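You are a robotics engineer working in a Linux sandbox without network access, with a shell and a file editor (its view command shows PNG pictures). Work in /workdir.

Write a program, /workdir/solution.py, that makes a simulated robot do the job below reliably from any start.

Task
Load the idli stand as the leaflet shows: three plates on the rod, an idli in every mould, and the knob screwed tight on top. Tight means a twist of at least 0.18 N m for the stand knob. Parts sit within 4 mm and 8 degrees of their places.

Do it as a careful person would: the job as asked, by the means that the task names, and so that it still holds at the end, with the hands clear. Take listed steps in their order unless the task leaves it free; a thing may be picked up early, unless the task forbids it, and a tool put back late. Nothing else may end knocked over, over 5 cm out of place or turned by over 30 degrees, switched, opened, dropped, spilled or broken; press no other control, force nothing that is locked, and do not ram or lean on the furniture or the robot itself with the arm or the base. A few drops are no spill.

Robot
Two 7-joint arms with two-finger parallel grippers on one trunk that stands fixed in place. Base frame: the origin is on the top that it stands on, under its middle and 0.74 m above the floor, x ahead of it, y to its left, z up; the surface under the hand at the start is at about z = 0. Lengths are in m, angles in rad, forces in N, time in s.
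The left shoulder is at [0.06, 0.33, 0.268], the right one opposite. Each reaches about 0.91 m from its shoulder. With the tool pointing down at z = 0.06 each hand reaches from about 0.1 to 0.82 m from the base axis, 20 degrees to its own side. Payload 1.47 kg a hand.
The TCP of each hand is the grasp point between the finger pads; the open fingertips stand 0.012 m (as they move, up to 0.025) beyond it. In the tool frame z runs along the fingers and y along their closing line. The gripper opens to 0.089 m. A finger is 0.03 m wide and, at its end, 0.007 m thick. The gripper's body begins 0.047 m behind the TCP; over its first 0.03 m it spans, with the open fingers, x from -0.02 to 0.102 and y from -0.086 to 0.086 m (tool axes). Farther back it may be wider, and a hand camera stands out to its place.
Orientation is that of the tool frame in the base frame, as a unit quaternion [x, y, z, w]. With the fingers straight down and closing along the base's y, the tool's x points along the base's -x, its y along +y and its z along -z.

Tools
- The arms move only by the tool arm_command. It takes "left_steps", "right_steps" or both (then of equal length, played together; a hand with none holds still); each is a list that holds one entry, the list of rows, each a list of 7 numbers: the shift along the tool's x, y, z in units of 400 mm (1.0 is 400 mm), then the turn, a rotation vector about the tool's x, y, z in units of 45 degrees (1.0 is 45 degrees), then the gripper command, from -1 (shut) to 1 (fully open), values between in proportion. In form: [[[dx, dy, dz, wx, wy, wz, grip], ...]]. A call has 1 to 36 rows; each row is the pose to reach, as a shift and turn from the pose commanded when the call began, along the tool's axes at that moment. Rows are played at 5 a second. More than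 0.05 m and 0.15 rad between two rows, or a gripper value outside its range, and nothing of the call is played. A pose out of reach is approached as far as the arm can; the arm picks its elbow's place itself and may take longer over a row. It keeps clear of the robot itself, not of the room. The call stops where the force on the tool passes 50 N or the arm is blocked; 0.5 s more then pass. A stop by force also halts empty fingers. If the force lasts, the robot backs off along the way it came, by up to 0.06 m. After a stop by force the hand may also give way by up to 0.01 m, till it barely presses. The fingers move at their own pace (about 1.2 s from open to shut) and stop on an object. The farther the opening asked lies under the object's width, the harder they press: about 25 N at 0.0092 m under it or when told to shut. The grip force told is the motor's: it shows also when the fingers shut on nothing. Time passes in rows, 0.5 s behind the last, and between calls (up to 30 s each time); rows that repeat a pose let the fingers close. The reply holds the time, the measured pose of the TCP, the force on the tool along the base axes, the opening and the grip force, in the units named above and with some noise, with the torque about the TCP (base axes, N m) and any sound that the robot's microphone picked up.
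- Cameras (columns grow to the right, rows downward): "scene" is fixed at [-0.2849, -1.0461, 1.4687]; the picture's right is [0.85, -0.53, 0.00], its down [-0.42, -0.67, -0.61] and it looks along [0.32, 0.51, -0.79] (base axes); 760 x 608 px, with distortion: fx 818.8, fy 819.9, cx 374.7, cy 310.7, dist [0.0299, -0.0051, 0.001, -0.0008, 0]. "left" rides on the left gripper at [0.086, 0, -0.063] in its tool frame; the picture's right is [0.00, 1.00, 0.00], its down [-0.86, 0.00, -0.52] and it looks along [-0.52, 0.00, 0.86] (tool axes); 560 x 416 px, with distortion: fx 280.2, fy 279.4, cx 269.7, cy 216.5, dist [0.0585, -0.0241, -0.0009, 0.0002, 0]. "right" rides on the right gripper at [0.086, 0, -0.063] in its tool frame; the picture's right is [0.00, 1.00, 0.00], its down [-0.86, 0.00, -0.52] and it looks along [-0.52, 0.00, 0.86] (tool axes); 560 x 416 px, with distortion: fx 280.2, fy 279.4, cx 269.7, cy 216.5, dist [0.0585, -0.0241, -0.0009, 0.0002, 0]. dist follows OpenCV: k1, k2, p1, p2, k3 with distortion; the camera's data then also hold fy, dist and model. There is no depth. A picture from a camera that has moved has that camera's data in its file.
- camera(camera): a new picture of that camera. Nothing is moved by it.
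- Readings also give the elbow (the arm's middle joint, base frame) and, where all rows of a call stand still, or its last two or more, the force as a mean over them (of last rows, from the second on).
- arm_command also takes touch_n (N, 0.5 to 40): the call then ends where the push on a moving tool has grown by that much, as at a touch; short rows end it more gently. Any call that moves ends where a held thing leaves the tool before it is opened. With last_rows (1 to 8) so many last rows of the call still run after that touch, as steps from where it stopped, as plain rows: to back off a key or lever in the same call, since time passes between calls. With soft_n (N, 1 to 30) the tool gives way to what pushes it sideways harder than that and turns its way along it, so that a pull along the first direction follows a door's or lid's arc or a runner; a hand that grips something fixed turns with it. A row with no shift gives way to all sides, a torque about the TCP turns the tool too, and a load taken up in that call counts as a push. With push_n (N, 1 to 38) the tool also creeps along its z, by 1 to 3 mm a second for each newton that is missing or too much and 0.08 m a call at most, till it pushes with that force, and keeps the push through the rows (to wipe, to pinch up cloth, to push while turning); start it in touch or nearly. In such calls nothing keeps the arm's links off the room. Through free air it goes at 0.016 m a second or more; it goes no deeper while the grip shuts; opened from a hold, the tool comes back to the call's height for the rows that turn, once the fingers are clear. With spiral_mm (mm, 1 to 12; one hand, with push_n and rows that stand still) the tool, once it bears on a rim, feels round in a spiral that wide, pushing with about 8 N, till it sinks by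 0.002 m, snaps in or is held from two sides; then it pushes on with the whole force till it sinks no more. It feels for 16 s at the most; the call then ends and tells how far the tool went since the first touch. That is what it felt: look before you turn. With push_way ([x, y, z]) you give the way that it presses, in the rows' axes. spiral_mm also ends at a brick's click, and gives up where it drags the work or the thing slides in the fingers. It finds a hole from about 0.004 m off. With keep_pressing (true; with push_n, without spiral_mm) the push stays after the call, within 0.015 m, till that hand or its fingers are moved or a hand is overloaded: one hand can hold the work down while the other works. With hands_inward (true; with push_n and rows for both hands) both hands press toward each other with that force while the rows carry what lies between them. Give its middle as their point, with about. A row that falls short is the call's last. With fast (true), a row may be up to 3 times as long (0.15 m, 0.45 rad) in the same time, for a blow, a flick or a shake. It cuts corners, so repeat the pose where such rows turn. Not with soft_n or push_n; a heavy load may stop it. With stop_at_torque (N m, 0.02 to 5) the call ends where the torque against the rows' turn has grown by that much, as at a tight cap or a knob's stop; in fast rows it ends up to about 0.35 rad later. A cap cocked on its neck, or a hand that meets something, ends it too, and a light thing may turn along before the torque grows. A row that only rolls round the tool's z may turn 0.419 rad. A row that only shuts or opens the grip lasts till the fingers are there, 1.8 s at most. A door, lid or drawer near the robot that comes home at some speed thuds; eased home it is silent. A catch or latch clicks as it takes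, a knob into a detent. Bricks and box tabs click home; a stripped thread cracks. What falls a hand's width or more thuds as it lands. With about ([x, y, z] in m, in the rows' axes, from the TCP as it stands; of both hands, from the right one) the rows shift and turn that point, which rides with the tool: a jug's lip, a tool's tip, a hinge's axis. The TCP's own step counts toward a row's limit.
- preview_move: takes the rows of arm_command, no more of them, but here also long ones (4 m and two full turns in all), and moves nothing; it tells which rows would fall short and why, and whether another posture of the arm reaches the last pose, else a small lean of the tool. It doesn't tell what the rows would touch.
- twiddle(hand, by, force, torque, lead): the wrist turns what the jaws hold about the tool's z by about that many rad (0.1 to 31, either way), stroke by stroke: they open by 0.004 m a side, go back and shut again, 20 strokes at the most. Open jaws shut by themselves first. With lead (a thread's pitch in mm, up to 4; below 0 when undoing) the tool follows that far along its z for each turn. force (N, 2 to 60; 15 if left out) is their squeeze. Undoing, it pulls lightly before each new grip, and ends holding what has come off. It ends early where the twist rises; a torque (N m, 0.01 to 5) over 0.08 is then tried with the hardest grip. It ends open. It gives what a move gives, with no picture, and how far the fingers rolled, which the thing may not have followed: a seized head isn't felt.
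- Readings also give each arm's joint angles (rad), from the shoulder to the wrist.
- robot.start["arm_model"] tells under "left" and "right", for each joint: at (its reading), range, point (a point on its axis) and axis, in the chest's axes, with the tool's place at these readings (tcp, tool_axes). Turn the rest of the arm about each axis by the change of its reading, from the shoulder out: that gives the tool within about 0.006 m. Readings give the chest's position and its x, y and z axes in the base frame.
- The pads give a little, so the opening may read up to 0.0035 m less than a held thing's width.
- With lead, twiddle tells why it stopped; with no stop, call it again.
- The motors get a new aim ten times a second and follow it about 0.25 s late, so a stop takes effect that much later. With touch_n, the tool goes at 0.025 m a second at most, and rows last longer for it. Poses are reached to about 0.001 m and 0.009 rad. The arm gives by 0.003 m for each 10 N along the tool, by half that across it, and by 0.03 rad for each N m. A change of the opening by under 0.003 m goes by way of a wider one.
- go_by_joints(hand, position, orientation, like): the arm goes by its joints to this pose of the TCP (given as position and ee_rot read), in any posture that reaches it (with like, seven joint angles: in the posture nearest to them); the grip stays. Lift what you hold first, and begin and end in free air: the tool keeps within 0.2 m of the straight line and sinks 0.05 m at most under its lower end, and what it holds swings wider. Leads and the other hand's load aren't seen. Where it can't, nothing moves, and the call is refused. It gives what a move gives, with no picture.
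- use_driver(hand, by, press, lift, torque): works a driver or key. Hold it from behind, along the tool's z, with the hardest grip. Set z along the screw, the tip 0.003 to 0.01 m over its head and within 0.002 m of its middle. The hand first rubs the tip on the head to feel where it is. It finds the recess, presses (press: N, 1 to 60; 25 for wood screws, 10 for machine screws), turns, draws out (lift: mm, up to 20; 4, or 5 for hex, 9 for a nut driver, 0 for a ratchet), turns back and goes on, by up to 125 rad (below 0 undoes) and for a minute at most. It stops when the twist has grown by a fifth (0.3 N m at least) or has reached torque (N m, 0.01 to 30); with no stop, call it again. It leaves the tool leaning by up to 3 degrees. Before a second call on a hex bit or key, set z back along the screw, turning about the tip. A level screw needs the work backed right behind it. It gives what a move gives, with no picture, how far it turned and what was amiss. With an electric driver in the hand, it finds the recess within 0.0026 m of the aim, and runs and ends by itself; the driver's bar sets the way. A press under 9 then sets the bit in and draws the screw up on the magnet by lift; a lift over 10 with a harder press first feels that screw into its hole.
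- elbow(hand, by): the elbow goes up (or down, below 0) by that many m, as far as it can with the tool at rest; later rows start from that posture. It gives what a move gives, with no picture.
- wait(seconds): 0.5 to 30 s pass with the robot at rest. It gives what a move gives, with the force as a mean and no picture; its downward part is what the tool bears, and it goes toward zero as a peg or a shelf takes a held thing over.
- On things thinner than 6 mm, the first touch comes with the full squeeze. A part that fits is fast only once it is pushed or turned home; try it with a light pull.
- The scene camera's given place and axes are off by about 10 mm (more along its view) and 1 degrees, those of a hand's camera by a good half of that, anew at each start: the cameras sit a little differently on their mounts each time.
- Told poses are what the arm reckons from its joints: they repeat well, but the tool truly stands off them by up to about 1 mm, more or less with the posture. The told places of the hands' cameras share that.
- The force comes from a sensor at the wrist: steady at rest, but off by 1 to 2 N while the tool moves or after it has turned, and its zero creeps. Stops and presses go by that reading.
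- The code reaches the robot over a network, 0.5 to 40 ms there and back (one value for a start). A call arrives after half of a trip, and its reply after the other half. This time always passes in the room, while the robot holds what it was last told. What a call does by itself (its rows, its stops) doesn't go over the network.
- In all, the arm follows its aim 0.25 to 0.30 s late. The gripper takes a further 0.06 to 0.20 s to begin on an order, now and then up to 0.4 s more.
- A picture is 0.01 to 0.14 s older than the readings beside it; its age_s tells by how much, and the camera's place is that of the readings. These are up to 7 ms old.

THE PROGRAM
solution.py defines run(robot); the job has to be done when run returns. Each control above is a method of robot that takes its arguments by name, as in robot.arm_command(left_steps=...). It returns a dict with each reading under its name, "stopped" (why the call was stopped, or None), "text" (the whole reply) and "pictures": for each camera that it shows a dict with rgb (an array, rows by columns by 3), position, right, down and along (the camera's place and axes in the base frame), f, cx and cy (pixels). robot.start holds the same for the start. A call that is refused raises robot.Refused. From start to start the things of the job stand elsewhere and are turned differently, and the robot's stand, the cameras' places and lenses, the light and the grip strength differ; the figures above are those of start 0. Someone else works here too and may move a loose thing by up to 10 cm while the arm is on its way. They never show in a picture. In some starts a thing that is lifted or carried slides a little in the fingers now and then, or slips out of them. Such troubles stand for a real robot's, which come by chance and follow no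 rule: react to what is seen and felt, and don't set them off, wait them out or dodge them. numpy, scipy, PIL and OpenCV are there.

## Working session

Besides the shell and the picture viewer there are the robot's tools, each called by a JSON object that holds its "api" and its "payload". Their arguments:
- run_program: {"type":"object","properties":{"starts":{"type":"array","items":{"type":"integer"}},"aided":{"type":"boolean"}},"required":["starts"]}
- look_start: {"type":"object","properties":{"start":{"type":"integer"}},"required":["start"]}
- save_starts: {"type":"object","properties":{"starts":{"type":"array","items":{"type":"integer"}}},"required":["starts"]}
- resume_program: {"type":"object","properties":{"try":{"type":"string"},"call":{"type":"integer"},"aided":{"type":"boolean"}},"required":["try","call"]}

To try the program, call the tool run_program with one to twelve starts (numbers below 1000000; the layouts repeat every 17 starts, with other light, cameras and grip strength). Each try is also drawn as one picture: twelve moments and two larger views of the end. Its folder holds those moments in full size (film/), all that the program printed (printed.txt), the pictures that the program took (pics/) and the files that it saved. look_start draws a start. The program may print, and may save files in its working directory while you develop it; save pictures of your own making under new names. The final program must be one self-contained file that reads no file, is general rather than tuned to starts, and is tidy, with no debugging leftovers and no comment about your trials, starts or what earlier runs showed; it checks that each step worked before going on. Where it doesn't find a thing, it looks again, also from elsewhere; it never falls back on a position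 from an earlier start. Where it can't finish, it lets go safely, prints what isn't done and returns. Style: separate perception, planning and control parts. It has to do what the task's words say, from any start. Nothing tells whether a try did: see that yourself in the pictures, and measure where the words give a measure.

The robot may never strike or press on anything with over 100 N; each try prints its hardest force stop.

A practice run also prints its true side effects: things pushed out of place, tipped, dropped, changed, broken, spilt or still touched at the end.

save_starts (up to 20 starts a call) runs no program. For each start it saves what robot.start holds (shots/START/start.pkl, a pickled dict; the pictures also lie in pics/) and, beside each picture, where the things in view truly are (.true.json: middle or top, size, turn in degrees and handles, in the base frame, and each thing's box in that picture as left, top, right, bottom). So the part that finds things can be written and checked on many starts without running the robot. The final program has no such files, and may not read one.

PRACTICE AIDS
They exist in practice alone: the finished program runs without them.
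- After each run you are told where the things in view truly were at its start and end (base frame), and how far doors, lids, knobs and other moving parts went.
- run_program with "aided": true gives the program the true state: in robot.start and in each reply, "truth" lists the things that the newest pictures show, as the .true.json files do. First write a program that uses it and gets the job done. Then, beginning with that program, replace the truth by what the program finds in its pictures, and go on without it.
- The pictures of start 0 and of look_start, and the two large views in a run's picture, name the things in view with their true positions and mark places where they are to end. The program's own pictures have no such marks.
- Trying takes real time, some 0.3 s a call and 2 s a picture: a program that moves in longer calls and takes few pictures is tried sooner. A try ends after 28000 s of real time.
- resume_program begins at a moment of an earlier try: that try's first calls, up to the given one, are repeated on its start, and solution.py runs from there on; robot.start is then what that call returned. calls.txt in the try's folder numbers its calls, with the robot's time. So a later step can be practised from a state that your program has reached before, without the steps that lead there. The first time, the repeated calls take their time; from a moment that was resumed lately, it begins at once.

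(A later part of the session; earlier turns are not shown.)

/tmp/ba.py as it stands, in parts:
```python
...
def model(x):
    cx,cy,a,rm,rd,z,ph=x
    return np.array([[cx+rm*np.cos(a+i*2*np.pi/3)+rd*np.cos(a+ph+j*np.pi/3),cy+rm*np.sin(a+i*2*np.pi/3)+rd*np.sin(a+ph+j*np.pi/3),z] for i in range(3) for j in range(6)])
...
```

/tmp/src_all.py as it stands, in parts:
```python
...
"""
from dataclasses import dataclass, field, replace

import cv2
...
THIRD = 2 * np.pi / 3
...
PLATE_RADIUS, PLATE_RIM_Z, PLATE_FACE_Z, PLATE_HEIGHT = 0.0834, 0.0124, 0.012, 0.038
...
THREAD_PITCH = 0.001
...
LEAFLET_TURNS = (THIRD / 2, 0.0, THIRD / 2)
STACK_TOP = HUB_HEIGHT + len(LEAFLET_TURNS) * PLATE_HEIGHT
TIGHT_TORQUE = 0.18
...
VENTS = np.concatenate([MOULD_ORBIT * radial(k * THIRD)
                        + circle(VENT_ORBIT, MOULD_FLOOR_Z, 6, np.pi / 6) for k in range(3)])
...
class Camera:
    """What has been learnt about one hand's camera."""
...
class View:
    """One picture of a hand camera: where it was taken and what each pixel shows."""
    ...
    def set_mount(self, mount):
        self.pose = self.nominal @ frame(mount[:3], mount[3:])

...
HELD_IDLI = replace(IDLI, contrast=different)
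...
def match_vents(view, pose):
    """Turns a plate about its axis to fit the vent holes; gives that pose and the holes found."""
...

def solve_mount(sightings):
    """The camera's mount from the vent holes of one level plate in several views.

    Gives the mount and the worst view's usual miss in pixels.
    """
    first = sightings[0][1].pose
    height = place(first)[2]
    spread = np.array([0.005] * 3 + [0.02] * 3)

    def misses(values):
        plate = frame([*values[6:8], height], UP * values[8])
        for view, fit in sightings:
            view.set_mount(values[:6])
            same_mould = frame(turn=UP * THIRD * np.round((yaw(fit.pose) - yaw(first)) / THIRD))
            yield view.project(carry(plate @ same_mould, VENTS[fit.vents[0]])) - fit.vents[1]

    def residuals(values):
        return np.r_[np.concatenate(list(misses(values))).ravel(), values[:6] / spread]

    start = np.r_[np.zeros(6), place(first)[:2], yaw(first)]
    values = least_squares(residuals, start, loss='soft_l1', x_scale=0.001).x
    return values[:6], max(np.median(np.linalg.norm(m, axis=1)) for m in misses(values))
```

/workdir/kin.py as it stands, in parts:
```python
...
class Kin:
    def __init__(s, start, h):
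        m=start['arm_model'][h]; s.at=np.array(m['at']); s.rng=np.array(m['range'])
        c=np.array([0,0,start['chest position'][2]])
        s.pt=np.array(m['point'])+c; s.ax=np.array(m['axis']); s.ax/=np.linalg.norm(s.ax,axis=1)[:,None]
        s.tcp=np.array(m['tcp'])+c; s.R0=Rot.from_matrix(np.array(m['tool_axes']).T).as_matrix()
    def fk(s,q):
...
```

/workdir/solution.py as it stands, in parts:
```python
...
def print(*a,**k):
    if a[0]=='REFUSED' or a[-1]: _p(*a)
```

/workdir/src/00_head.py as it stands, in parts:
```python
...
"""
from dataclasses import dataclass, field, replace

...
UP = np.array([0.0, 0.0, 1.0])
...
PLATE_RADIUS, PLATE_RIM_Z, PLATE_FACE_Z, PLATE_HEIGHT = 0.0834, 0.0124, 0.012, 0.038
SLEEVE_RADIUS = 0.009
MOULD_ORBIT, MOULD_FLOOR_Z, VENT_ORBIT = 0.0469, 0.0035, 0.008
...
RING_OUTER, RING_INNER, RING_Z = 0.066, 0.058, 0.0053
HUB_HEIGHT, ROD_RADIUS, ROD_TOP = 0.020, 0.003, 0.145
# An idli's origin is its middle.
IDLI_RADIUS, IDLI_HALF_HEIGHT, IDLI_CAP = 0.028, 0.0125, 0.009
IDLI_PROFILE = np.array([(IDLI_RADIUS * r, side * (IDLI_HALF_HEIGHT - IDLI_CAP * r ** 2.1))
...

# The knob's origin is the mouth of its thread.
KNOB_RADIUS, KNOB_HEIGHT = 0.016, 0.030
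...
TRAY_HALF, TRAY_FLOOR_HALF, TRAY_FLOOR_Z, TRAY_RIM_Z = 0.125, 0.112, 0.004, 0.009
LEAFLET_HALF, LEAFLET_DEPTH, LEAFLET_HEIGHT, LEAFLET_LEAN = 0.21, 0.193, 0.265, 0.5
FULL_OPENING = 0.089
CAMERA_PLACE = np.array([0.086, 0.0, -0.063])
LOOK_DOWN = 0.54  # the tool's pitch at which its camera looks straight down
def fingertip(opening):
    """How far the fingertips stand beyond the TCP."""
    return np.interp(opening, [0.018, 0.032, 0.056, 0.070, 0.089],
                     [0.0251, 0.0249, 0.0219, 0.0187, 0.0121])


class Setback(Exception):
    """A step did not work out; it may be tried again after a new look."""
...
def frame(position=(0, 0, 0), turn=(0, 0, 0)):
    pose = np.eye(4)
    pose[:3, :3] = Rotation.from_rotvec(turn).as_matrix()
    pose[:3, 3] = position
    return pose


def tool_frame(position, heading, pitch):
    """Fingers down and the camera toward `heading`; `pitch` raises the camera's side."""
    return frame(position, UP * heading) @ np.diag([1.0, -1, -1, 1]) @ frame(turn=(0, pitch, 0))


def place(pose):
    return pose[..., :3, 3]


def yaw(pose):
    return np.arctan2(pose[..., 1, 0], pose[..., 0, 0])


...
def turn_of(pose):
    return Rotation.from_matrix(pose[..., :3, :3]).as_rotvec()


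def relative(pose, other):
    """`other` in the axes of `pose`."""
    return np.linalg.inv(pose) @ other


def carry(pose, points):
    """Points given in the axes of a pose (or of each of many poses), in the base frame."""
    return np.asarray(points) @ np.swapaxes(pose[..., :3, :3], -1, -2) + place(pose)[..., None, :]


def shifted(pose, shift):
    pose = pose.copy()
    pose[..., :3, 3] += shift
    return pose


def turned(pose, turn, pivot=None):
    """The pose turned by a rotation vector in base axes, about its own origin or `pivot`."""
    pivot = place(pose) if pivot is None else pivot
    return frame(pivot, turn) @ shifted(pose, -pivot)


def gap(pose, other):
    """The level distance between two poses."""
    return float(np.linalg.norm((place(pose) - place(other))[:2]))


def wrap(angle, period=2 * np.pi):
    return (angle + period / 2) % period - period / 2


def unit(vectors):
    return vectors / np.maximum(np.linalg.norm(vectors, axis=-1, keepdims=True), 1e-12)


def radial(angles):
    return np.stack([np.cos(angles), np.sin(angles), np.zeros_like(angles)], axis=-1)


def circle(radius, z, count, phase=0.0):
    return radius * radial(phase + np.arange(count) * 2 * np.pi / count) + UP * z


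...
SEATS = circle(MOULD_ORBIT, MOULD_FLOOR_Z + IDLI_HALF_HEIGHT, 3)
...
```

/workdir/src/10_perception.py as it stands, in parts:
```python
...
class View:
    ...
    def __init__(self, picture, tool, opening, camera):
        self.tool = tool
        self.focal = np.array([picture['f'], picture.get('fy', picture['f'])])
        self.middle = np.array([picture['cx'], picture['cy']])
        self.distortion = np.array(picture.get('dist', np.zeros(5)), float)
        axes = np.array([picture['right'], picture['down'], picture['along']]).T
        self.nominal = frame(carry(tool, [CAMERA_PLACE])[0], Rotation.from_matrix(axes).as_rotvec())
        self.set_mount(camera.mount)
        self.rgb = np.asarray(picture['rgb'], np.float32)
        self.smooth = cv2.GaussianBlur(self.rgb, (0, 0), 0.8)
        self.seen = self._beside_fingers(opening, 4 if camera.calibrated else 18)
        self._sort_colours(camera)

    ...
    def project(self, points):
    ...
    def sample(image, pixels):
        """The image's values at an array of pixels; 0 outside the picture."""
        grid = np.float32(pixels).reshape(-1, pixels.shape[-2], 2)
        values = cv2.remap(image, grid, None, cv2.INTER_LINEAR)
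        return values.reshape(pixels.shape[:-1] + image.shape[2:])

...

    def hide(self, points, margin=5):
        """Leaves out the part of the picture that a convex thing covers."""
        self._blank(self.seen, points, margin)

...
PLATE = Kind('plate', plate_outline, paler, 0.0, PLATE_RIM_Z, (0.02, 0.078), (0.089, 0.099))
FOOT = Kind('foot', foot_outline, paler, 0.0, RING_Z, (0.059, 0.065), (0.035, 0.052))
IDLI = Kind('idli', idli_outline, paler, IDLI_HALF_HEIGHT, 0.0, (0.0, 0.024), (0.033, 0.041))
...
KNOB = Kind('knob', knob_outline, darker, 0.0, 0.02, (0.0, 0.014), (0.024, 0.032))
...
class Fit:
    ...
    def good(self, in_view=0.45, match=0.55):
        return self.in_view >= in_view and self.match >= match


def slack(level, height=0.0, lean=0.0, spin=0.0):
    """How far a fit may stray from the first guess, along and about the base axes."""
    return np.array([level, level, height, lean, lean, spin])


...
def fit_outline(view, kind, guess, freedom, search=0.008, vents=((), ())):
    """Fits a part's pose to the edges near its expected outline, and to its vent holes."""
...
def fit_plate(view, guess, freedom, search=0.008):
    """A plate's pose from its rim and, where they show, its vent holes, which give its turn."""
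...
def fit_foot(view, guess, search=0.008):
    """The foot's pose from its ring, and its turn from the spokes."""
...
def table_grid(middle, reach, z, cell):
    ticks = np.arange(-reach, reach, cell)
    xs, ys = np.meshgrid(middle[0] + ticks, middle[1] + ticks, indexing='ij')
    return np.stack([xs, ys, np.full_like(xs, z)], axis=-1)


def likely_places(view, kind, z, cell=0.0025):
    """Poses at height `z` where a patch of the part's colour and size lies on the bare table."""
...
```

```bash
cd /workdir && python3 - <<'E'
p='src/00_head.py'; s=open(p).read()
a=s.index("IDLI_RADIUS, IDLI_HALF_HEIGHT, IDLI_CAP"); b=s.index("# The knob's origin")
s=s[:a]+'''IDLI_RADIUS, IDLI_HALF_HEIGHT = 0.028, 0.0125
IDLI_PROFILE = np.array([(radius, side * z) for side in (-1, 1) for radius, z in (
    (0.0, IDLI_HALF_HEIGHT), (0.0084, 0.0122), (0.014, 0.0115), (0.0182, 0.0102),
    (0.0224, 0.008), (0.0252, 0.0064), (0.0269, 0.0052), (IDLI_RADIUS, 0.0028))])

'''+s[b:]
open(p,'w').write(s)
p='src/10_perception.py'; s=open(p).read()
s=s.replace("        self.tool = tool\n","        self.tool, self.calibrated = tool, camera.calibrated\n")
s=s.replace('''    def hide(self''','''    def doubt(self, pose):
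        """How far off a place that was found in this view may be."""
        return np.linalg.norm(place(pose) - place(self.pose)) * (0.005 if self.calibrated else 0.04)

    def hide(self''')
s+='''def find_tray(views):
    """The tray's pose, from the view that shows most of its leaf; None if none does."""
    best, pose = 0.0, None
    for view in views:
        grid = table_grid(place(view.pose), 0.55, TRAY_FLOOR_Z, 0.003)
        pixels = view.project(grid)
        leaf = view.sample(view.leaf, pixels) * view.sample(view.seen, pixels) > 0.5
        patches, count = ndimage.label(ndimage.binary_closing(ndimage.binary_opening(leaf)))
        if count:
            cells = grid[patches == np.bincount(patches.ravel())[1:].argmax() + 1]
            middle, size, degrees = cv2.minAreaRect(np.float32(cells[:, :2] * 1000))
            worth = len(cells) * (2 if view.calibrated else 1)
            if worth > best and np.allclose(size, 2000 * TRAY_FLOOR_HALF, atol=25):
                best, pose = worth, frame(np.r_[middle, 0] / 1000, UP * np.radians(degrees))
    return pose


def find_backdrop(views, cell=0.005):
    """The x at which the table ends, and the middle of the leaflet's lower edge (or None)."""
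    grid = table_grid((0.4, 0.0), 0.9, 0.0, cell)
    bare, pale = np.zeros((2, *grid.shape[:2]), np.float32)
    for view in views:
        pixels = view.project(grid)
        seen = view.sample(view.seen, pixels)
        bare = np.maximum(bare, seen * view.sample(view.bare, pixels))
        pale = np.maximum(pale, seen * view.sample(view.pale, pixels))
    bare = np.float32(ndimage.binary_opening(bare > 0.5))
    far_edge = np.percentile(grid[bare > 0][:, 0], 99.5)
    offsets = table_grid((0, 0), 0.3, 0.0, cell)
    best, leaflet = 2.1, None
    for angle in np.radians(np.arange(-30, 31, 2)):
        back, side = offsets @ radial(angle), np.abs(offsets @ radial(angle + np.pi / 2))
        sheet = (side < LEAFLET_HALF) & (back > 0) & (back < 0.04)
        before = (side < LEAFLET_HALF) & (back < 0) & (back > -0.02)
        beside = (np.abs(side - LEAFLET_HALF - 0.03) < 0.02) & (back > 0) & (back < 0.03)
        score = sum(cv2.filter2D(layer, -1, np.float32(patch / patch.sum()), borderType=0)
                    for layer, patch in ((pale * (1 - bare), sheet), (bare, before), (bare, beside)))
        if score.max() > best:
            best, leaflet = score.max(), frame(grid.reshape(-1, 3)[score.argmax()], UP * angle)
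    return far_edge, leaflet


@dataclass(eq=False)
class Thing:
    """A loose part, and the view that placed it best."""
    kind: Kind
    pose: np.ndarray
    view: View
    failed_grips: list = field(default_factory=list)

    @property
    def doubt(self):
        return self.view.doubt(self.pose)


class Stand:
    """The foot and what it carries."""

    def __init__(self, pose, doubt):
        self.pose, self.doubt = pose, doubt
        self.turns = []  # each plate's turn from the spokes
        self.filled = set()  # the top plate's moulds that hold an idli
        self.has_knob = False

    def shelf(self, level, turn):
        return self.pose @ frame(UP * (HUB_HEIGHT + level * PLATE_HEIGHT), UP * turn)

    @property
    def top(self):
        """The pose of the top plate, or of the bare foot."""
        return self.shelf(len(self.turns) - 1, self.turns[-1]) if self.turns else self.pose

    def seat(self, mould):
        return frame(carry(self.top, SEATS)[mould])

    def hull(self):
        height = place(self.top)[2] + (PLATE_HEIGHT if self.turns else RING_Z)
        radius = PLATE_RADIUS if self.turns else RING_OUTER
        return carry(self.pose, np.r_[circle(RING_OUTER, 0, 16), circle(radius, height - 0.02, 16),
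                                      circle(radius, min(height, 0.03), 16)])

    def measure(self, view, guess=None):
        """Takes the stand's pose from this view; False if it isn't at (or near) the guess."""
        guess = self.top if guess is None else guess
        search = 0.012 + (0 if view.calibrated and self.doubt < 0.005 else 0.015)
        if self.turns:
            fit = fit_plate(view, guess, slack(0.02, 0.0 if view.calibrated else 0.005), search)
        else:
            fit = fit_foot(view, guess, search)
        if not fit.good(0.3, 0.6):
            return False
        self.pose = frame(place(fit.pose) * [1, 1, 0],
                          UP * (yaw(self.pose) + yaw(fit.pose) - yaw(self.top)))
        self.doubt = view.doubt(self.pose)
        return True

    def find(self, view):
        """As measure, but also searches the rest of the view for a stand that has been moved."""
        if self.measure(view):
            return True
        kind, top = PLATE if self.turns else FOOT, self.top
        for guess in likely_places(view, kind, place(top)[2]):
            fit = fit_outline(view, kind, guess, slack(0.03, 0.03), 0.03)
            if (fit.good(0.6, 0.7) and abs(place(fit.pose)[2] - place(top)[2]) < 0.009
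                    and self.measure(view, shifted(top, (place(fit.pose) - place(top)) * [1, 1, 0]))):
                self._turn_to_idlis(view)
                return True
        return False

    def _turn_to_idlis(self, view):
        """A full plate hides its vent holes; its turn is that of the idlis."""
        if len(self.filled) < len(SEATS):
            return
        guesses = [frame(point) for point in carry(self.top, circle(MOULD_ORBIT, SEATS[0, 2], 24))]
        fits = [fit_outline(view, IDLI, guess, slack(0.01)) for guess in guesses]
        spots = [place(relative(self.top, fit.pose)) for fit in fits if fit.good(0.6, 0.7)]
        if spots:
            spin = np.angle(sum(np.exp(3j * np.arctan2(y, x)) for x, y, _ in spots)) / 3
            self.pose = turned(self.pose, UP * spin)


class World:
    """All that is known of the table, kept up to date from every picture."""

    def __init__(self):
        self.things = []
        self.stand = None
        self.tray = self.leaflet = None
        self.far_edge = np.inf

    def loose(self, kind):
        return [thing for thing in self.things if thing.kind is kind]

    def map_fixtures(self, views):
        self.tray = find_tray(views)
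        self.far_edge, self.leaflet = find_backdrop(views)

    def floor_under(self, pose):
        """The height of what a thing rests on: the table, the tray or, partly, its rim."""
        if self.tray is None:
            return 0.0
        out = np.abs(place(relative(self.tray, pose))[:2]).max()
        return np.interp(out, [TRAY_FLOOR_HALF, TRAY_HALF + 0.021, TRAY_HALF + 0.027],
                         [TRAY_FLOOR_Z, 0.002, 0.0])

    def take_in(self, view):
        """Updates the stand and the loose things; tells whether the stand was seen."""
        stand_seen = self.stand.find(view) if self.stand else self._discover_stand(view)
        if self.stand:
            view = copy.copy(view)
            view.seen = view.seen.copy()
            view.hide(self.stand.hull())
        self.things = [thing for thing in self.things if not self._is_gone(thing, view)]
        for kind in (PLATE, IDLI, KNOB):
            for guess in likely_places(view, kind, kind.rest_z):
                guess = shifted(guess, UP * self.floor_under(guess))
                fit = fit_outline(view, kind, guess, slack(0.02, 0.0 if view.calibrated else 0.004))
                if fit.match > 0.7 and fit.in_view * fit.match > 0.55:
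                    self._note(kind, frame([*place(fit.pose)[:2], place(guess)[2]]), view)
        return stand_seen

    def _discover_stand(self, view):
        for guess in likely_places(view, FOOT, 0.0):
            fit = fit_foot(view, guess)
            if fit.good(0.6, 0.7):
                self.stand = Stand(fit.pose, view.doubt(fit.pose))
                return True
        return False

    @staticmethod
    def _is_gone(thing, view):
        core = np.concatenate([circle(part * thing.kind.body[1], thing.kind.widest_z, 12)
                               for part in (0.3, 0.7)])
        bare, in_view = view.share(view.bare, carry(thing.pose, core))
        return view.calibrated and in_view > 0.5 and bare > 0.5

    def _note(self, kind, pose, view):
        if kind is not PLATE and any(gap(pose, plate.pose) < PLATE_RADIUS
                                     for plate in self.loose(PLATE)):
            return
        if kind is PLATE:
            pose = fit_plate(view, pose, slack(0.02), 0).pose
        found = Thing(kind, pose, view)
        for known in self.loose(kind):
            apart, doubt = gap(pose, known.pose), known.doubt + found.doubt
            if apart < max(1.6 * kind.body[1], min(doubt, 0.05)):
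                if apart < doubt + 0.003 and found.doubt > 1.5 * known.doubt:
                    return
                found.failed_grips += known.failed_grips
                self.things.remove(known)
        self.things.append(found)


'''
open(p,'w').write(s)
p='src/00_head.py'; s=open(p).read()
s=s.replace("from dataclasses","import copy\nfrom dataclasses")
open(p,'w').write(s)
E
cat > src/20_planning.py <<'E'
# =============================================================================================
# Planning
# =============================================================================================

HEADINGS = np.arange(24) * 2 * np.pi / 24
HOVER = 0.075  # how far over a grip the hand stops to look


class Kinematics:
    """One arm's joints, for many poses at a time."""

    def __init__(self, model, chest):
        self.at = np.array(model['at'])
        self.low, self.high = np.array(model['range']).T
        self.points = np.array(model['point']) + chest
        self.axes = unit(np.array(model['axis']))
        self.tool = frame(np.array(model['tcp']) + chest,
                          Rotation.from_matrix(np.array(model['tool_axes']).T).as_rotvec())
        self.base = self.points[0] * [1, 1, 0]
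        self.sense = np.sign(self.axes[0, 2])

    def forward(self, angles):
        """The tool's poses, and a point on each joint's axis and that axis."""
        chain = np.tile(np.eye(4), (len(angles), 1, 1))
        points, axes = [], []
        for point, axis, change in zip(self.points, self.axes, (angles - self.at).T):
            points.append(carry(chain, [point])[:, 0])
            axes.append(chain[:, :3, :3] @ axis)
            twist = np.zeros((4, 4))
            twist[:3, :3], twist[:3, 3] = np.cross(np.eye(3), axis), np.cross(point, axis)
            sine, cosine = np.sin(change)[:, None, None], np.cos(change)[:, None, None]
            chain = chain @ (np.eye(4) + sine * twist + (1 - cosine) * (twist @ twist))
        return chain @ self.tool, np.stack(points, axis=1), np.stack(axes, axis=1)

    def polar(self, poses):
        """Distance and direction from the arm's base, and the heading from that direction."""
        x, y, _ = np.moveaxis(place(poses) - self.base, -1, 0)
        direction = np.arctan2(y, x)
        heading = np.arctan2(poses[..., 0, 1], -poses[..., 1, 1])
        return np.hypot(x, y), direction, wrap(heading - direction)

    def solve(self, poses):
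        """Elbow-up postures: joint angles, joint places, and strain (inf if out of reach)."""
        _, direction, swing = self.polar(poses)
        angles = np.tile([0.0, 0.0, 0.0, 2.0, 0.0, 1.0, 0.0], (len(poses), 1))
        angles[:, 0], angles[:, 6] = self.sense * direction, -self.sense * swing
        eagerness = np.array([1, 1, 0.15, 1, 0.5, 1, 1])[:, None]
        for _ in range(14):
            angles = np.clip(angles, self.low + 0.05, self.high - 0.05)
            tools, points, axes = self.forward(angles)
            turn = np.cross(tools[:, :3, :3], poses[:, :3, :3], axis=1).sum(axis=2) / 2
            miss = np.c_[place(poses) - place(tools), 0.3 * turn]
            effect = np.concatenate([np.cross(axes, place(tools)[:, None] - points), 0.3 * axes], 2)
            stiffness = effect.swapaxes(1, 2) @ (eagerness * effect) + 1e-4 * np.eye(6)
            step = ((eagerness * effect) @ np.linalg.solve(stiffness, miss[..., None]))[..., 0]
            angles = angles + step * np.minimum(1, 0.5 / (np.abs(step).max(1, keepdims=True) + 1e-9))
        room = np.minimum(angles - self.low, self.high - angles)
        strain = (2 * angles[:, 2] ** 2 + 1.5 * angles[:, 4] ** 2
                  + (np.maximum(0.3 - room, 0) ** 2).sum(axis=1) * 60
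                  + np.maximum(0.9 - angles[:, 3], 0) ** 2 * 20)
        return angles, points, np.where(np.linalg.norm(miss, axis=1) < 5e-4, strain, np.inf)


@dataclass(frozen=True, eq=False)
class Grip:
    """How one kind of part is held."""
    width: float
    approach: float  # the opening on the way to it
    squeeze: float  # the opening asked while holding it
    release: float
    height: float  # of the held place, over the part's origin
    reaches: dict  # the tool's pitch -> how far the held place lies beyond the TCP
    symmetry: int  # how many of the headings put it down alike
    balls: np.ndarray  # its bulk, as rows of middle and radius

    def tools(self, pose):
        """The tool's poses for a part at this pose, by pitch and heading."""
        spot = carry(pose, [UP * self.height])[0]
        return np.array([[tool_frame(spot, heading, pitch) @ frame(-UP * reach)
                          for heading in HEADINGS] for pitch, reach in self.reaches.items()])


def ball_ring(radius, z, count, size):
    return np.c_[circle(radius, z, count), np.full(count, size)]


GRIPS = {
    # The tool leans so that the rod can pass between the gripper's body and the camera.
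    PLATE: Grip(0.018, 0.04, 0.0, 0.04, 0.030, {LOOK_DOWN: 0.015}, 3,
                np.r_[ball_ring(0.075, 0.009, 24, 0.01), ball_ring(0.05, 0.012, 12, 0.012),
                      ball_ring(0.02, 0.012, 6, 0.012)]),
    IDLI: Grip(0.056, 0.07, 0.048, 0.066, 0.0,
               {0.0: 0.014, -0.2: 0.0152, 0.2: 0.0152, -0.38: 0.0168, 0.38: 0.0168, -0.52: 0.018},
               24, ball_ring(0.016, 0.0, 6, 0.0125)),
    KNOB: Grip(0.032, 0.056, 0.0, 0.044, 0.020, {0.0: 0.016, -0.35: 0.016, 0.35: 0.016}, 24,
               ball_ring(0.0, 0.015, 1, 0.017)),
}


def hand_balls(opening):
    """The bulk of the hand, as rows of middle and radius in the tool's axes."""
    tip, half = fingertip(opening), opening / 2
    finger = [(x, half + 0.0035, tip - z, 0.004) for x in (-0.011, 0, 0.011) for z in (0.002, 0.014)]
    finger += [(0, half + 0.007, tip - z, 0.009) for z in (0.014, 0.028)]
    finger += [(0, half + 0.014, tip - 0.048, 0.016), (0, half + 0.03, -0.056, 0.018),
               (0.003, 0.03, -0.07, 0.026), (0, 0.018, -0.105, 0.035)]
    middle = [(0.003, 0, -0.07, 0.026), (0, 0, -0.15, 0.045), (0, 0, -0.21, 0.055),
              (-0.042, 0, -0.092, 0.019), (-0.042, 0, -0.108, 0.019),
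              (0.05, 0, -0.112, 0.008), (0.068, 0, -0.101, 0.008), (0.094, 0, -0.083, 0.023)]
    return np.array(middle + [(x, side * y, z, r) for x, y, z, r in finger for side in (-1, 1)])


class Obstacles:
    """What one arm has to keep clear of, as upright posts, bars, the tray and the leaflet."""

    def __init__(self, world, arm, others, without=None):
        self.world = world
        self.posts = [(0, 0, 0.055, 0.09), (0.04, 0, 0.045, 0.11), (-0.07, 0, 0.045, 0.11)]
        self.bars = [(UP * 0.11, np.array([-0.17, 0, 1.0]), 0.03)]
        for each in (arm, *others):
            x, y, _ = each.kinematics.base
            self.posts += [(x, y, 0.068, 0.02), (x, y, 0.06, 0.34)]
        for other in others:
            tool, joints, _ = other.kinematics.forward(other.angles[None])
            chain = [*joints[0, [1, 2, 3, 5, 6]], place(tool[0])]
            self.bars += [(a, b, 0.08) for a, b in zip(chain, chain[1:])]
        for thing in world.things:
            if thing is not without:
                self._add(thing.kind, thing.pose, thing.doubt)
        if world.stand:
            self._add_stand(world.stand)

    def _add(self, kind, pose, doubt):
        x, y, z = place(pose)
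        steps = {PLATE: [(PLATE_RADIUS, PLATE_RIM_Z), (SLEEVE_RADIUS, PLATE_HEIGHT)],
                 FOOT: [(RING_OUTER, RING_Z), (0.011, HUB_HEIGHT), (ROD_RADIUS, ROD_TOP)],
                 IDLI: [(IDLI_RADIUS, 0.006), (0.02, IDLI_HALF_HEIGHT)],
                 KNOB: [(KNOB_RADIUS, KNOB_HEIGHT)]}[kind]
        self.posts += [(x, y, radius + doubt, z + top) for radius, top in steps]

    def _add_stand(self, stand):
        self._add(FOOT, stand.pose, stand.doubt)
        if stand.turns:
            self._add(PLATE, stand.top, stand.doubt)
        for mould in stand.filled:
            self._add(IDLI, stand.seat(mould), stand.doubt)
        if stand.has_knob:
            self._add(KNOB, shifted(stand.pose, UP * ROD_TOP), stand.doubt)

    def distance(self, points):
        x, y, z = np.moveaxis(points, -1, 0)
        nearest = self.world.far_edge - 0.01 - x

        def block(out, over):
            return np.where((out > 0) & (over > 0), np.sqrt(out ** 2 + over ** 2),
                            np.maximum(out, over))

        for px, py, radius, top in self.posts:
            out = np.sqrt((x - px) ** 2 + (y - py) ** 2) - radius
            nearest = np.minimum(nearest, block(out, z - top))
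        for start, end, radius in self.bars:
            span = end - start
            along = np.clip((points - start) @ span / (span @ span), 0, 1)[..., None]
            nearest = np.minimum(nearest,
                                 np.linalg.norm(points - start - along * span, axis=-1) - radius)
        if self.world.tray is not None:
            local = np.abs((points - place(self.world.tray)) @ self.world.tray[:3, :2]).max(axis=-1)
            out = np.maximum(local - TRAY_HALF, TRAY_FLOOR_HALF - local)
            nearest = np.minimum(nearest, block(out, z - TRAY_RIM_Z))
        if self.world.leaflet is not None:
            local = (points - place(self.world.leaflet)) @ self.world.leaflet[:3, :2]
            before = (LEAFLET_LEAN * z - local[..., 0]) / np.hypot(1, LEAFLET_LEAN)
            out = np.maximum(before, np.abs(local[..., 1]) - LEAFLET_HALF - 0.01) - 0.003 - 0.05 * z
            nearest = np.minimum(nearest, block(out, z - LEAFLET_HEIGHT - 0.01))
        return nearest

    def clearance(self, tools, balls, lifts):
        """The room left round the balls, for each lift (rows) of each of the tool's poses."""
        points = carry(tools, balls[:, :3]) + np.multiply.outer(lifts, UP)[:, None, None]
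        return (self.distance(points) - balls[:, 3]).min(axis=-1)


def between(start, end, share):
    """The pose that far along the straight way from one pose to another."""
    change = relative(start, end)
    return start @ frame(place(change) * share, turn_of(change) * share)


def in_steps(poses, step, turn=0.14):
    """Evenly spaced poses along a chain of poses, without its first."""
    changes = [relative(a, b) for a, b in zip(poses, poses[1:])]
    marks = np.cumsum([0] + [max(np.linalg.norm(place(change)) / step,
                                 np.linalg.norm(turn_of(change)) / turn, 1e-6) for change in changes])
    stops = np.interp(np.linspace(0, marks[-1], int(np.ceil(marks[-1])) + 1)[1:], marks,
                      np.arange(len(poses)))
    legs = np.minimum(stops.astype(int), len(changes) - 1)
    return [between(poses[leg], poses[leg + 1], stop - leg) for leg, stop in zip(legs, stops)]


@dataclass
class Grasp:
    arm: object
    thing: Thing
    tool: np.ndarray


class Planner:
    """Chooses arms, grips, viewpoints and ways."""

    def __init__(self, arms, world):
        self.arms, self.world = arms, world

    def obstacles(self, arm, without=None):
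        return Obstacles(self.world, arm, [a for a in self.arms if a is not arm], without)

    @staticmethod
    def bulk(arm, opening):
        """The hand with what it holds."""
        if not arm.load:
            return hand_balls(opening)
        balls = GRIPS[arm.load.kind].balls
        return np.r_[hand_balls(opening), np.c_[carry(arm.load.hold, balls[:, :3]), balls[:, 3]]]

    def rate(self, arm, tools, balls, rise, margin=0.0, without=None):
        """The cost of coming straight down by `rise` to each of the poses; inf where it can't."""
        shape, tools = tools.shape[:-2], tools.reshape(-1, 4, 4)
        obstacles = self.obstacles(arm, without)
        _, joints, cost = arm.kinematics.solve(tools)
        able = np.flatnonzero(np.isfinite(cost))
        if len(able):
            tools, joints = tools[able], joints[able]
            lifts = rise * np.linspace(0, 1, int(rise / 0.025) + 2) ** 1.5
            room = obstacles.clearance(tools, balls, lifts).min(axis=0) - margin
            links = np.stack([joints[:, 3], (joints[:, 3] + joints[:, 5]) / 2, joints[:, 5]], 1)
            room = np.minimum(room, obstacles.distance(links).min(axis=1) - 0.045)
            cost[able] = np.maximum(cost[able], arm.kinematics.solve(shifted(tools, UP * rise))[2])
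            cost[able] += np.where(room > 0, (np.maximum(0.012 - room, 0) / 0.004) ** 2, np.inf)
        return cost.reshape(shape)

    @staticmethod
    def effort(arm, tools):
        """The cost of getting to each of the poses from where the arm is."""
        swing = arm.kinematics.polar(tools)[2] - arm.kinematics.polar(arm.pose)[2]
        lean = np.abs(tools[..., 2, 0] - arm.pose[2, 0])
        distance = np.linalg.norm((place(tools) - place(arm.pose))[..., :2], axis=-1)
        return 0.3 * np.abs(swing) + lean + np.minimum(20 * distance, 0.5 + distance)

    def placing_costs(self, arm, grip, pose, seats):
        """The cost of bringing a part to the best of the seats, for each grip on it at `pose`."""
        holds = relative(grip.tools(pose), frame(place(pose), UP * yaw(pose)))
        costs = np.min([self.rate_setdowns(arm, grip, seat @ np.linalg.inv(holds), seat)
                        for seat in seats], axis=0)
        return np.tile(costs.reshape(len(costs), grip.symmetry, -1).min(axis=1), grip.symmetry)

    def rate_setdowns(self, arm, grip, tools, seat):
        """The last few mm, where the fingertips may meet the plate, are left to the touch."""
        rise = ROD_TOP + 0.025 - place(seat)[2]
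        return self.rate(arm, shifted(tools, UP * 0.02), hand_balls(grip.release), rise)

    def choose_grasp(self, things, seats):
        """The thing, arm and grip that serve best for filling one of the seats."""
        best, choice, placing = np.inf, None, {}
        for arm in (arm for arm in self.arms if arm.camera.calibrated):
            for thing in things:
                grip = GRIPS[thing.kind]
                tools = grip.tools(thing.pose)
                cost = self.effort(arm, tools) + 6 * np.abs(tools[..., 2, 0]) + 2 * arm.parked
                for failed_arm, failed in thing.failed_grips:
                    apart = np.linalg.norm(tools[..., :3, :3] - failed[:3, :3], axis=(-1, -2))
                    cost += 2 + 8 * (failed_arm is arm) * np.exp(-(apart / 0.6) ** 2)
                if cost.min() >= best:
                    continue
                key = arm.side, yaw(thing.pose)
                if key not in placing:
                    placing[key] = self.placing_costs(arm, grip, thing.pose, seats)
                cost += placing[key]
                if cost.min() >= best:
                    continue
                raised = shifted(tools, UP * 0.02 * self.on_stand(thing))
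                cost += self.rate(arm, raised, hand_balls(grip.approach), HOVER, without=thing)
                if cost.min() < best:
                    best, choice = cost.min(), Grasp(arm, thing, tools.reshape(-1, 4, 4)[cost.argmin()])
        return choice

    def on_stand(self, thing):
        stand = self.world.stand
        return gap(thing.pose, stand.pose) < PLATE_RADIUS and place(thing.pose)[2] > HUB_HEIGHT

    def choose_setdown(self, arm, seats):
        """Which of the seats the load should go to, and the load's turn there."""
        grip = GRIPS[arm.load.kind]
        turns = np.arange(grip.symmetry) * 2 * np.pi / grip.symmetry
        costs = []
        for seat in seats:
            tools = np.array([turned(seat, UP * turn) for turn in turns]) @ np.linalg.inv(arm.load.hold)
            costs.append(self.rate_setdowns(arm, grip, tools, seat) + self.effort(arm, tools))
        if not np.isfinite(np.min(costs)):
            raise Setback(f'the {arm.side} arm finds no way to the stand with its load')
        seat, turn = np.unravel_index(np.argmin(costs), np.shape(costs))
        return seat, turns[turn]

    def viewpoints(self, arm, target, distances):
        """Poses from which the camera sees a point over the fingers, and their costs."""
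        sight = unit(np.array([-0.43, 0.0, 0.9]))
        tools = np.array([tool_frame(target, heading, pitch) @ frame(-CAMERA_PLACE - distance * sight)
                          for distance in distances for pitch in (0.45, 0.22, 0.0)
                          for heading in HEADINGS])
        return tools, self.rate(arm, tools, hand_balls(FULL_OPENING), 0.05, margin=0.02)

    def lookout(self, arm, target, distance):
        """A handy pose for looking steeply down on a point."""
        tools, costs = self.viewpoints(arm, target, (distance, distance + 0.05))
        costs = costs + self.effort(arm, tools) - 3 * tools[:, 2, 0] + 5 * place(tools)[:, 2]
        if not np.isfinite(costs.min()):
            raise Setback(f'the {arm.side} camera cannot be brought over that place')
        return tools[costs.argmin()]

    def calibration_poses(self, arm, target, count=5):
        """Viewpoints on one point that differ as much as they can, in the order of visiting."""
        tools, costs = self.viewpoints(arm, target, (0.2, 0.25, 0.3))
        tools = tools[costs < min(costs.min() + 1.5, 5)]
        if len(tools) < 6 * count:
            return []
        traits = np.c_[tools[:, :3, :3].reshape(-1, 9), 3 * tools[:, 2, 0], 8 * place(tools)[:, 2]]
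        chosen = [int(place(tools)[:, 2].argmin())]
        while len(chosen) < count:
            apart = np.linalg.norm(traits[:, None] - traits[chosen], axis=-1).min(axis=1)
            chosen.append(int(apart.argmax()))
        return sorted(tools[chosen], key=lambda tool: arm.kinematics.polar(tool)[2])

    def peek(self, arm, over_rod, view):
        """A pose near `over_rod` from which the stand shows beside the held plate.

        `view` is an earlier picture in which that plate has been hidden.
        """
        stand = self.world.stand
        rim = carry(stand.top, circle(PLATE_RADIUS if stand.turns else RING_OUTER, RING_Z, 36))
        shifts = [distance * radial(heading) + UP * lift for distance in (0.1, 0.14, 0.18, 0.22)
                  for heading in HEADINGS for lift in (0.02, 0.08)]
        tools = np.array([shifted(turned(over_rod, UP * spin), shift)
                          for spin in (0, -0.7, 0.7) for shift in shifts])
        _, in_view = view.share(view.seen, carry(view.tool @ np.linalg.inv(tools), rim))
        costs = (self.rate(arm, tools, self.bulk(arm, arm.opening), 0.0, margin=0.015)
                 + 12 * (1 - in_view) + 10 * place(tools)[:, 2]
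                 + 0.5 * np.abs(arm.kinematics.polar(tools)[2] - arm.kinematics.polar(over_rod)[2])
                 + 5 * np.linalg.norm(place(tools) - place(over_rod), axis=1))
        if not np.isfinite(costs.min()):
            raise Setback('there is no place from which to see the stand past the plate')
        return tools[costs.argmin()]

    def free_roll(self, arm):
        """How far the upright tool can roll back (below 0) and on, about its z, where it is."""
        swing = arm.kinematics.polar(arm.pose)[2]
        rolls = np.arange(-60, 61) * 0.1
        tools = np.array([arm.pose @ frame(turn=UP * roll) for roll in rolls])
        body = hand_balls(GRIPS[KNOB].release)
        room = self.obstacles(arm).clearance(tools, body[body[:, 2] < -0.04], [-0.008])[0]
        blocked = ((room < 0.012) | (np.abs(swing - rolls) > 2.75)) & (rolls != 0)
        return rolls[blocked & (rolls < 0)].max() + 0.1, rolls[blocked & (rolls > 0)].min() - 0.1

    def way(self, arm, goal, opening):
        """Poses that swing round the arm's base to the goal, no higher than the things demand."""
        start, kinematics = arm.pose, arm.kinematics
        first, last = np.array(kinematics.polar(start)), np.array(kinematics.polar(goal))
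        leans = [turned(shifted(pose, -place(pose)), -UP * polar[1:].sum())
                 for pose, polar in ((start, first), (goal, last))]
        count = int(max(gap(start, goal) / 0.02, abs(last - first)[1:].sum() / 0.15)) + 3
        shares = np.linspace(0, 1, count)
        floor = min(place(start)[2], place(goal)[2])
        lifts = np.arange(0, 0.36, 0.015)
        obstacles, balls = self.obstacles(arm), self.bulk(arm, max(opening, arm.opening))
        best = None
        for bulge in (0.0, 0.06, -0.06, 0.14):
            tools = []
            for share in shares:
                distance, direction, swing = first + share * (last - first)
                spot = (distance + bulge * np.sin(np.pi * share)) * radial(direction)
                tools.append(frame(kinematics.base + spot + UP * floor, UP * (direction + swing))
                             @ between(*leans, share))
            tools = np.array(tools)
            room = obstacles.clearance(tools, balls, lifts)
            need = lifts[(room >= np.minimum(0.015, room.max(axis=0) - 0.002)).argmax(axis=0)]
            need[[0, -1]] = place(start)[2] - floor, place(goal)[2] - floor
            need = np.minimum(np.maximum.accumulate(need), np.maximum.accumulate(need[::-1])[::-1])
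            apart = np.maximum(np.abs(np.arange(count) - np.arange(count)[:, None]) - 1, 0)
            tools = shifted(tools, np.multiply.outer((need - 0.02 * apart).max(axis=1), UP))
            faults = np.isinf(kinematics.solve(tools)[2]).sum() + 100 * (room.max(axis=0) < 0).sum()
            if best is None or faults < best[0]:
                best = faults, [*tools, goal]
            if faults == 0:
                break
        if best[0] >= 100:
            raise Setback(f'the {arm.side} arm finds no clear way')
        return best[1]


def post(arm, outward, distance=0.42, height=0.40, pitch=0.45):
    """A high pose, camera away from the arm's base, `outward` rad round to the arm's own side."""
    direction = outward * np.sign(arm.kinematics.base[1])
    return tool_frame(arm.kinematics.base + distance * radial(direction) + UP * height,
                      direction, pitch)


PARKING = (1.05,)
SURVEY = ((0.0,), (-0.85, 0.40, 0.40, 0.3), (0.8, 0.40, 0.40, 0.3))
SEARCH = ((1.6, 0.36, 0.36, 0.15), (0.4, 0.52, 0.38, 0.5), (0.0, 0.32, 0.3, 0.0),
          (-0.4, 0.52, 0.38, 0.5), (-1.3, 0.36, 0.36, 0.1))


E
```

```text
(no output)
```

```bash
cd /workdir && cat > src/30_control.py <<'E'
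# =============================================================================================
# Control
# =============================================================================================

SHIFT_UNIT, TURN_UNIT, MOST_ROWS = 0.4, np.pi / 4, 36


@dataclass
class Load:
    kind: Kind
    hold: np.ndarray  # its pose in the tool's axes
    source: np.ndarray  # where it was picked up


class Arm:
    """Moves one hand and keeps its newest readings."""

    def __init__(self, robot, side):
        self.robot, self.side, self.reply = robot, side, robot.start
        self.kinematics = Kinematics(robot.start['arm_model'][side], robot.start['chest position'])
        self.camera = Camera()
        self.asked_opening = self.opening
        self.load = None
        self.parked = False

    def read(self, name):
        return np.array(self.reply[f'{self.side}_{name}'], float)

    @property
    def pose(self):
        return frame(self.read('position'), Rotation.from_quat(self.read('ee_rot')).as_rotvec())

    @property
    def opening(self):
        return float(self.read('opening'))

    @property
    def angles(self):
        return self.read('joint angles')

    def picture(self):
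        picture = self.robot.camera(camera=self.side)['pictures'][self.side]
        return View(picture, self.pose, self.opening, self.camera)

    def feel(self):
        """The upward force on the hand at rest, and the torque about the upright."""
        self.reply = self.robot.wait(seconds=0.5)
        return self.read('mean force')[2], self.read('moment')[2]

    def _play(self, moves, **guards):
        """Plays rows of shift and turn in the tool's axes; tells whether a guard ended them."""
        grip = float(np.clip(2 * self.asked_opening / FULL_OPENING - 1, -1, 1))
        rows = [[*map(float, move / np.repeat([SHIFT_UNIT, TURN_UNIT], 3)), grip] for move in moves]
        try:
            self.reply = self.robot.arm_command(**{f'{self.side}_steps': [rows]}, **guards)
        except self.robot.Refused as refusal:
            raise Setback(f'a move was refused ({refusal})') from refusal
        stopped = self.reply['stopped']
        if self.load and self.opening < GRIPS[self.load.kind].width - 0.0055:
            name, self.load = self.load.kind.name, None
            raise Setback(f'the {name} has slipped out of the {self.side} hand')
        if stopped and not (guards and 'asked' in stopped):
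            raise Setback(stopped)
        return bool(stopped)

    def follow(self, poses, rest=0, **guards):
        """Goes through closely spaced poses, then rests for some rows; True if a guard ended it."""
        base, moves, previous = self.pose, [], None
        for pose in [*poses] + [poses[-1]] * rest:
            if len(moves) == MOST_ROWS or np.linalg.norm(turn_of(relative(base, pose))) > 2.8:
                if self._play(moves, **guards):
                    return True
                self._check_arrival(previous, 0.02)
                base, moves = previous, []
            change = relative(base, pose)
            moves.append(np.r_[place(change), turn_of(change)])
            previous = pose
        if self._play(moves, **guards):
            return True
        self._check_arrival(previous, 0.006)
        return False

    def _check_arrival(self, goal, tolerance):
        miss = relative(self.pose, goal)
        if np.linalg.norm(place(miss)) + 0.1 * np.linalg.norm(turn_of(miss)) > tolerance:
            raise Setback(f'the {self.side} arm fell short of its pose')

    def glide(self, *poses, step=0.04, turn=0.14, rest=0):
        self.follow(in_steps([self.pose, *poses], step, turn), rest)

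    def settle(self, goal, tolerance=0.0004):
        """Goes to a nearby pose and takes out what is left of the miss."""
        for _ in range(3):
            self.glide(goal, step=0.015, turn=0.06)
            if gap(self.pose, goal) < tolerance:
                break

    def rise_to(self, height, step=0.03):
        if height > place(self.pose)[2]:
            self.glide(shifted(self.pose, UP * (height - place(self.pose)[2])), step=step)

    def lower(self, depth, touch, gentle=0.0, creep=0.002):
        """Goes straight down, the last stretch slowly; tells whether a touch ended it."""
        start = self.pose
        middle, end = shifted(start, -UP * max(depth - gentle, 0)), shifted(start, -UP * depth)
        return self.follow(in_steps([start, middle], 0.005) + in_steps([middle, end], creep),
                           touch_n=touch)

    def nudge(self, depth):
        """Shifts the aim along the fingers; against something firm this sets the push."""
        self._play(np.outer([0.25, 0.5, 0.75, 1], [0, 0, depth, 0, 0, 0]))

    def roll(self, angle, pace=0.4, lead=0.0, **guards):
        """Turns about the fingers' axis, following a thread of pitch `lead`."""
        count = max(int(np.ceil(abs(angle) / pace)), 1)
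        move = [0, 0, lead * angle / (2 * np.pi), 0, 0, angle]
        return self._play(np.outer(np.arange(1, count + 1) / count, move), **guards)

    def set_fingers(self, opening):
        self.asked_opening = opening
        self._play(np.zeros((1, 6)))

    def release(self):
        opening, self.load = GRIPS[self.load.kind].release, None
        self.set_fingers(opening)

    def unfold(self, goal):
        """Goes to a pose by the joints, into the posture that the planning reckons with."""
        like = self.kinematics.solve(goal[None])[0][0]
        try:
            self.reply = self.robot.go_by_joints(
                hand=self.side, position=place(goal).tolist(), like=like.tolist(),
                orientation=Rotation.from_matrix(goal[:3, :3]).as_quat().tolist())
        except self.robot.Refused as refusal:
            raise Setback(f'a move was refused ({refusal})') from refusal
        self._check_arrival(goal, 0.01)


E
cat > src/40_job.py <<'E'
# =============================================================================================
# The job
# =============================================================================================

OVER_ROD = ROD_TOP + 0.05  # a height of the TCP at which the fingers clear the rod and the knob
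SEAT_TOLERANCE, TURN_TOLERANCE = 0.0028, np.radians(3.5)
AIMED_TORQUE = 1.65 * TIGHT_TORQUE
FEELING_PATTERN = np.r_[np.zeros((1, 3)), circle(1, 0, 6), circle(2, 0, 12)]


class GiveUp(Exception):
    """A step has failed too often."""


class Job:
    def __init__(self, robot):
        self.arms = [Arm(robot, side) for side in ('left', 'right')]
        self.active = self.arms[0]
        self.world = World()
        self.planner = Planner(self.arms, self.world)
        self.overviews = {}
        self.strays = []  # idlis that lie on the top plate, but not well in a mould

    @property
    def stand(self):
        return self.world.stand

    def run(self):
        steps = [('finding the parts', self.get_bearings)]
        for level in range(len(LEAFLET_TURNS)):
            steps.append((f'plate {level + 1}', partial(self.add_plate, level)))
            steps += [(f'idli {count} of plate {level + 1}', partial(self.fill_moulds, count))
                      for count in range(1, len(SEATS) + 1)]
        steps += [('putting the knob on', self.add_knob), ('tightening the knob', self.screw_knob)]
        try:
            while steps:
                self.attempt(*steps[0])
                steps.pop(0)
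            print('The stand is loaded and its knob is tight.')
        except GiveUp:
            pass
        finally:
            if steps:
                print('Not done: ' + ', '.join(name for name, _ in steps) + '.')
            self.clear_hands()

    def attempt(self, name, step, tries=6):
        for count in range(tries):
            try:
                if count:
                    self.recover()
                return step()
            except Setback as setback:
                print(f'{name}: {setback}')
        raise GiveUp

    def recover(self):
        """Empties the hand and takes a new look at everything."""
        self.empty_hand()
        if self.stand and self.active.camera.calibrated:
            self.survey(SURVEY)
            self.inspect(thorough=True)

    def empty_hand(self):
        arm = self.active
        if not arm.load and arm.opening - arm.asked_opening > 0.002:
            arm.set_fingers(arm.opening + 0.01)
        at_stand = self.stand and gap(arm.pose, self.stand.pose) < 0.15
        arm.rise_to(OVER_ROD + 0.02 if at_stand else 0.1, step=0.015)
        if arm.load:
            self.put_back(arm)

    def clear_hands(self):
        for action in (self.empty_hand, self.empty_hand, partial(self.park, self.active)):
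            try:
                action()
            except Setback as setback:
                print(f'clearing the hands: {setback}')

    # ----- moving and looking ----------------------------------------------------------------

    def travel(self, arm, goal, opening=None):
        """Brings one hand to a pose, with the other one out of its way."""
        if arm is not self.active:
            self.park(self.active)
        self.active, arm.parked = arm, False
        arm.asked_opening = opening or arm.asked_opening
        arm.glide(*self.planner.way(arm, goal, arm.asked_opening), rest=1)

    def park(self, arm):
        if not arm.parked:
            self.travel(arm, post(arm, *PARKING))
            self.restore_posture(arm)
            arm.parked = True

    @staticmethod
    def restore_posture(arm):
        if np.abs(arm.angles - arm.kinematics.solve(arm.pose[None])[0]).max() > 0.3:
            arm.unfold(arm.pose)

    def look(self, arm):
        """Takes a picture and updates the load and the world; tells whether the stand showed."""
        self.view = arm.picture()
        if arm.load:
            arm.load.hold = regard_load(self.view, arm.load.kind, arm.load.hold)
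        return self.world.take_in(self.view)

    def look_at_stand(self, arm):
        """Measures the stand from where the hand is; tells how far it has moved."""
        before = self.stand.pose
        if not self.look(arm):
            raise Setback('the stand does not show where it was')
        return gap(before, self.stand.pose)

    def survey(self, posts, arms=None, until=lambda: False):
        for arm in arms or sorted(self.arms, key=lambda arm: arm is not self.active):
            for settings in posts:
                if until():
                    return
                self.travel(arm, post(arm, *settings), FULL_OPENING)
                self.look(arm)
                self.overviews[arm.side, settings] = self.view

    def search(self, name, found):
        """Looks round, from more and more places, until `found` gives something."""
        for posts in (SURVEY, SEARCH):
            self.survey(posts, until=found)
        if not found():
            raise Setback(f'no {name} is to be seen')
        return found()

    def get_bearings(self):
        for arm in sorted(self.arms, key=lambda arm: -abs(place(arm.pose)[1])):
            arm.rise_to(LEAFLET_HEIGHT + 0.09)
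            arm.unfold(post(arm, *PARKING))
            arm.parked = True
        self.survey(SURVEY, self.arms[::-1])
        self.world.map_fixtures(self.overviews.values())
        self.search('stand', lambda: self.stand)
        plates = self.search('plate', partial(self.world.loose, PLATE))
        arm, plate = min(product(self.arms, plates),
                         key=lambda pair: abs(pair[0].kinematics.polar(pair[1].pose)[0] - 0.42))
        self.calibrate(arm, plate.pose)
        if not arm.camera.calibrated:
            raise Setback('no plate can be seen from enough sides to calibrate a camera')

    def calibrate(self, arm, plate):
        """Finds how a camera sits on its hand, by looking at one plate from several sides."""
        poses = self.planner.calibration_poses(arm, place(plate))
        if not poses:
            return
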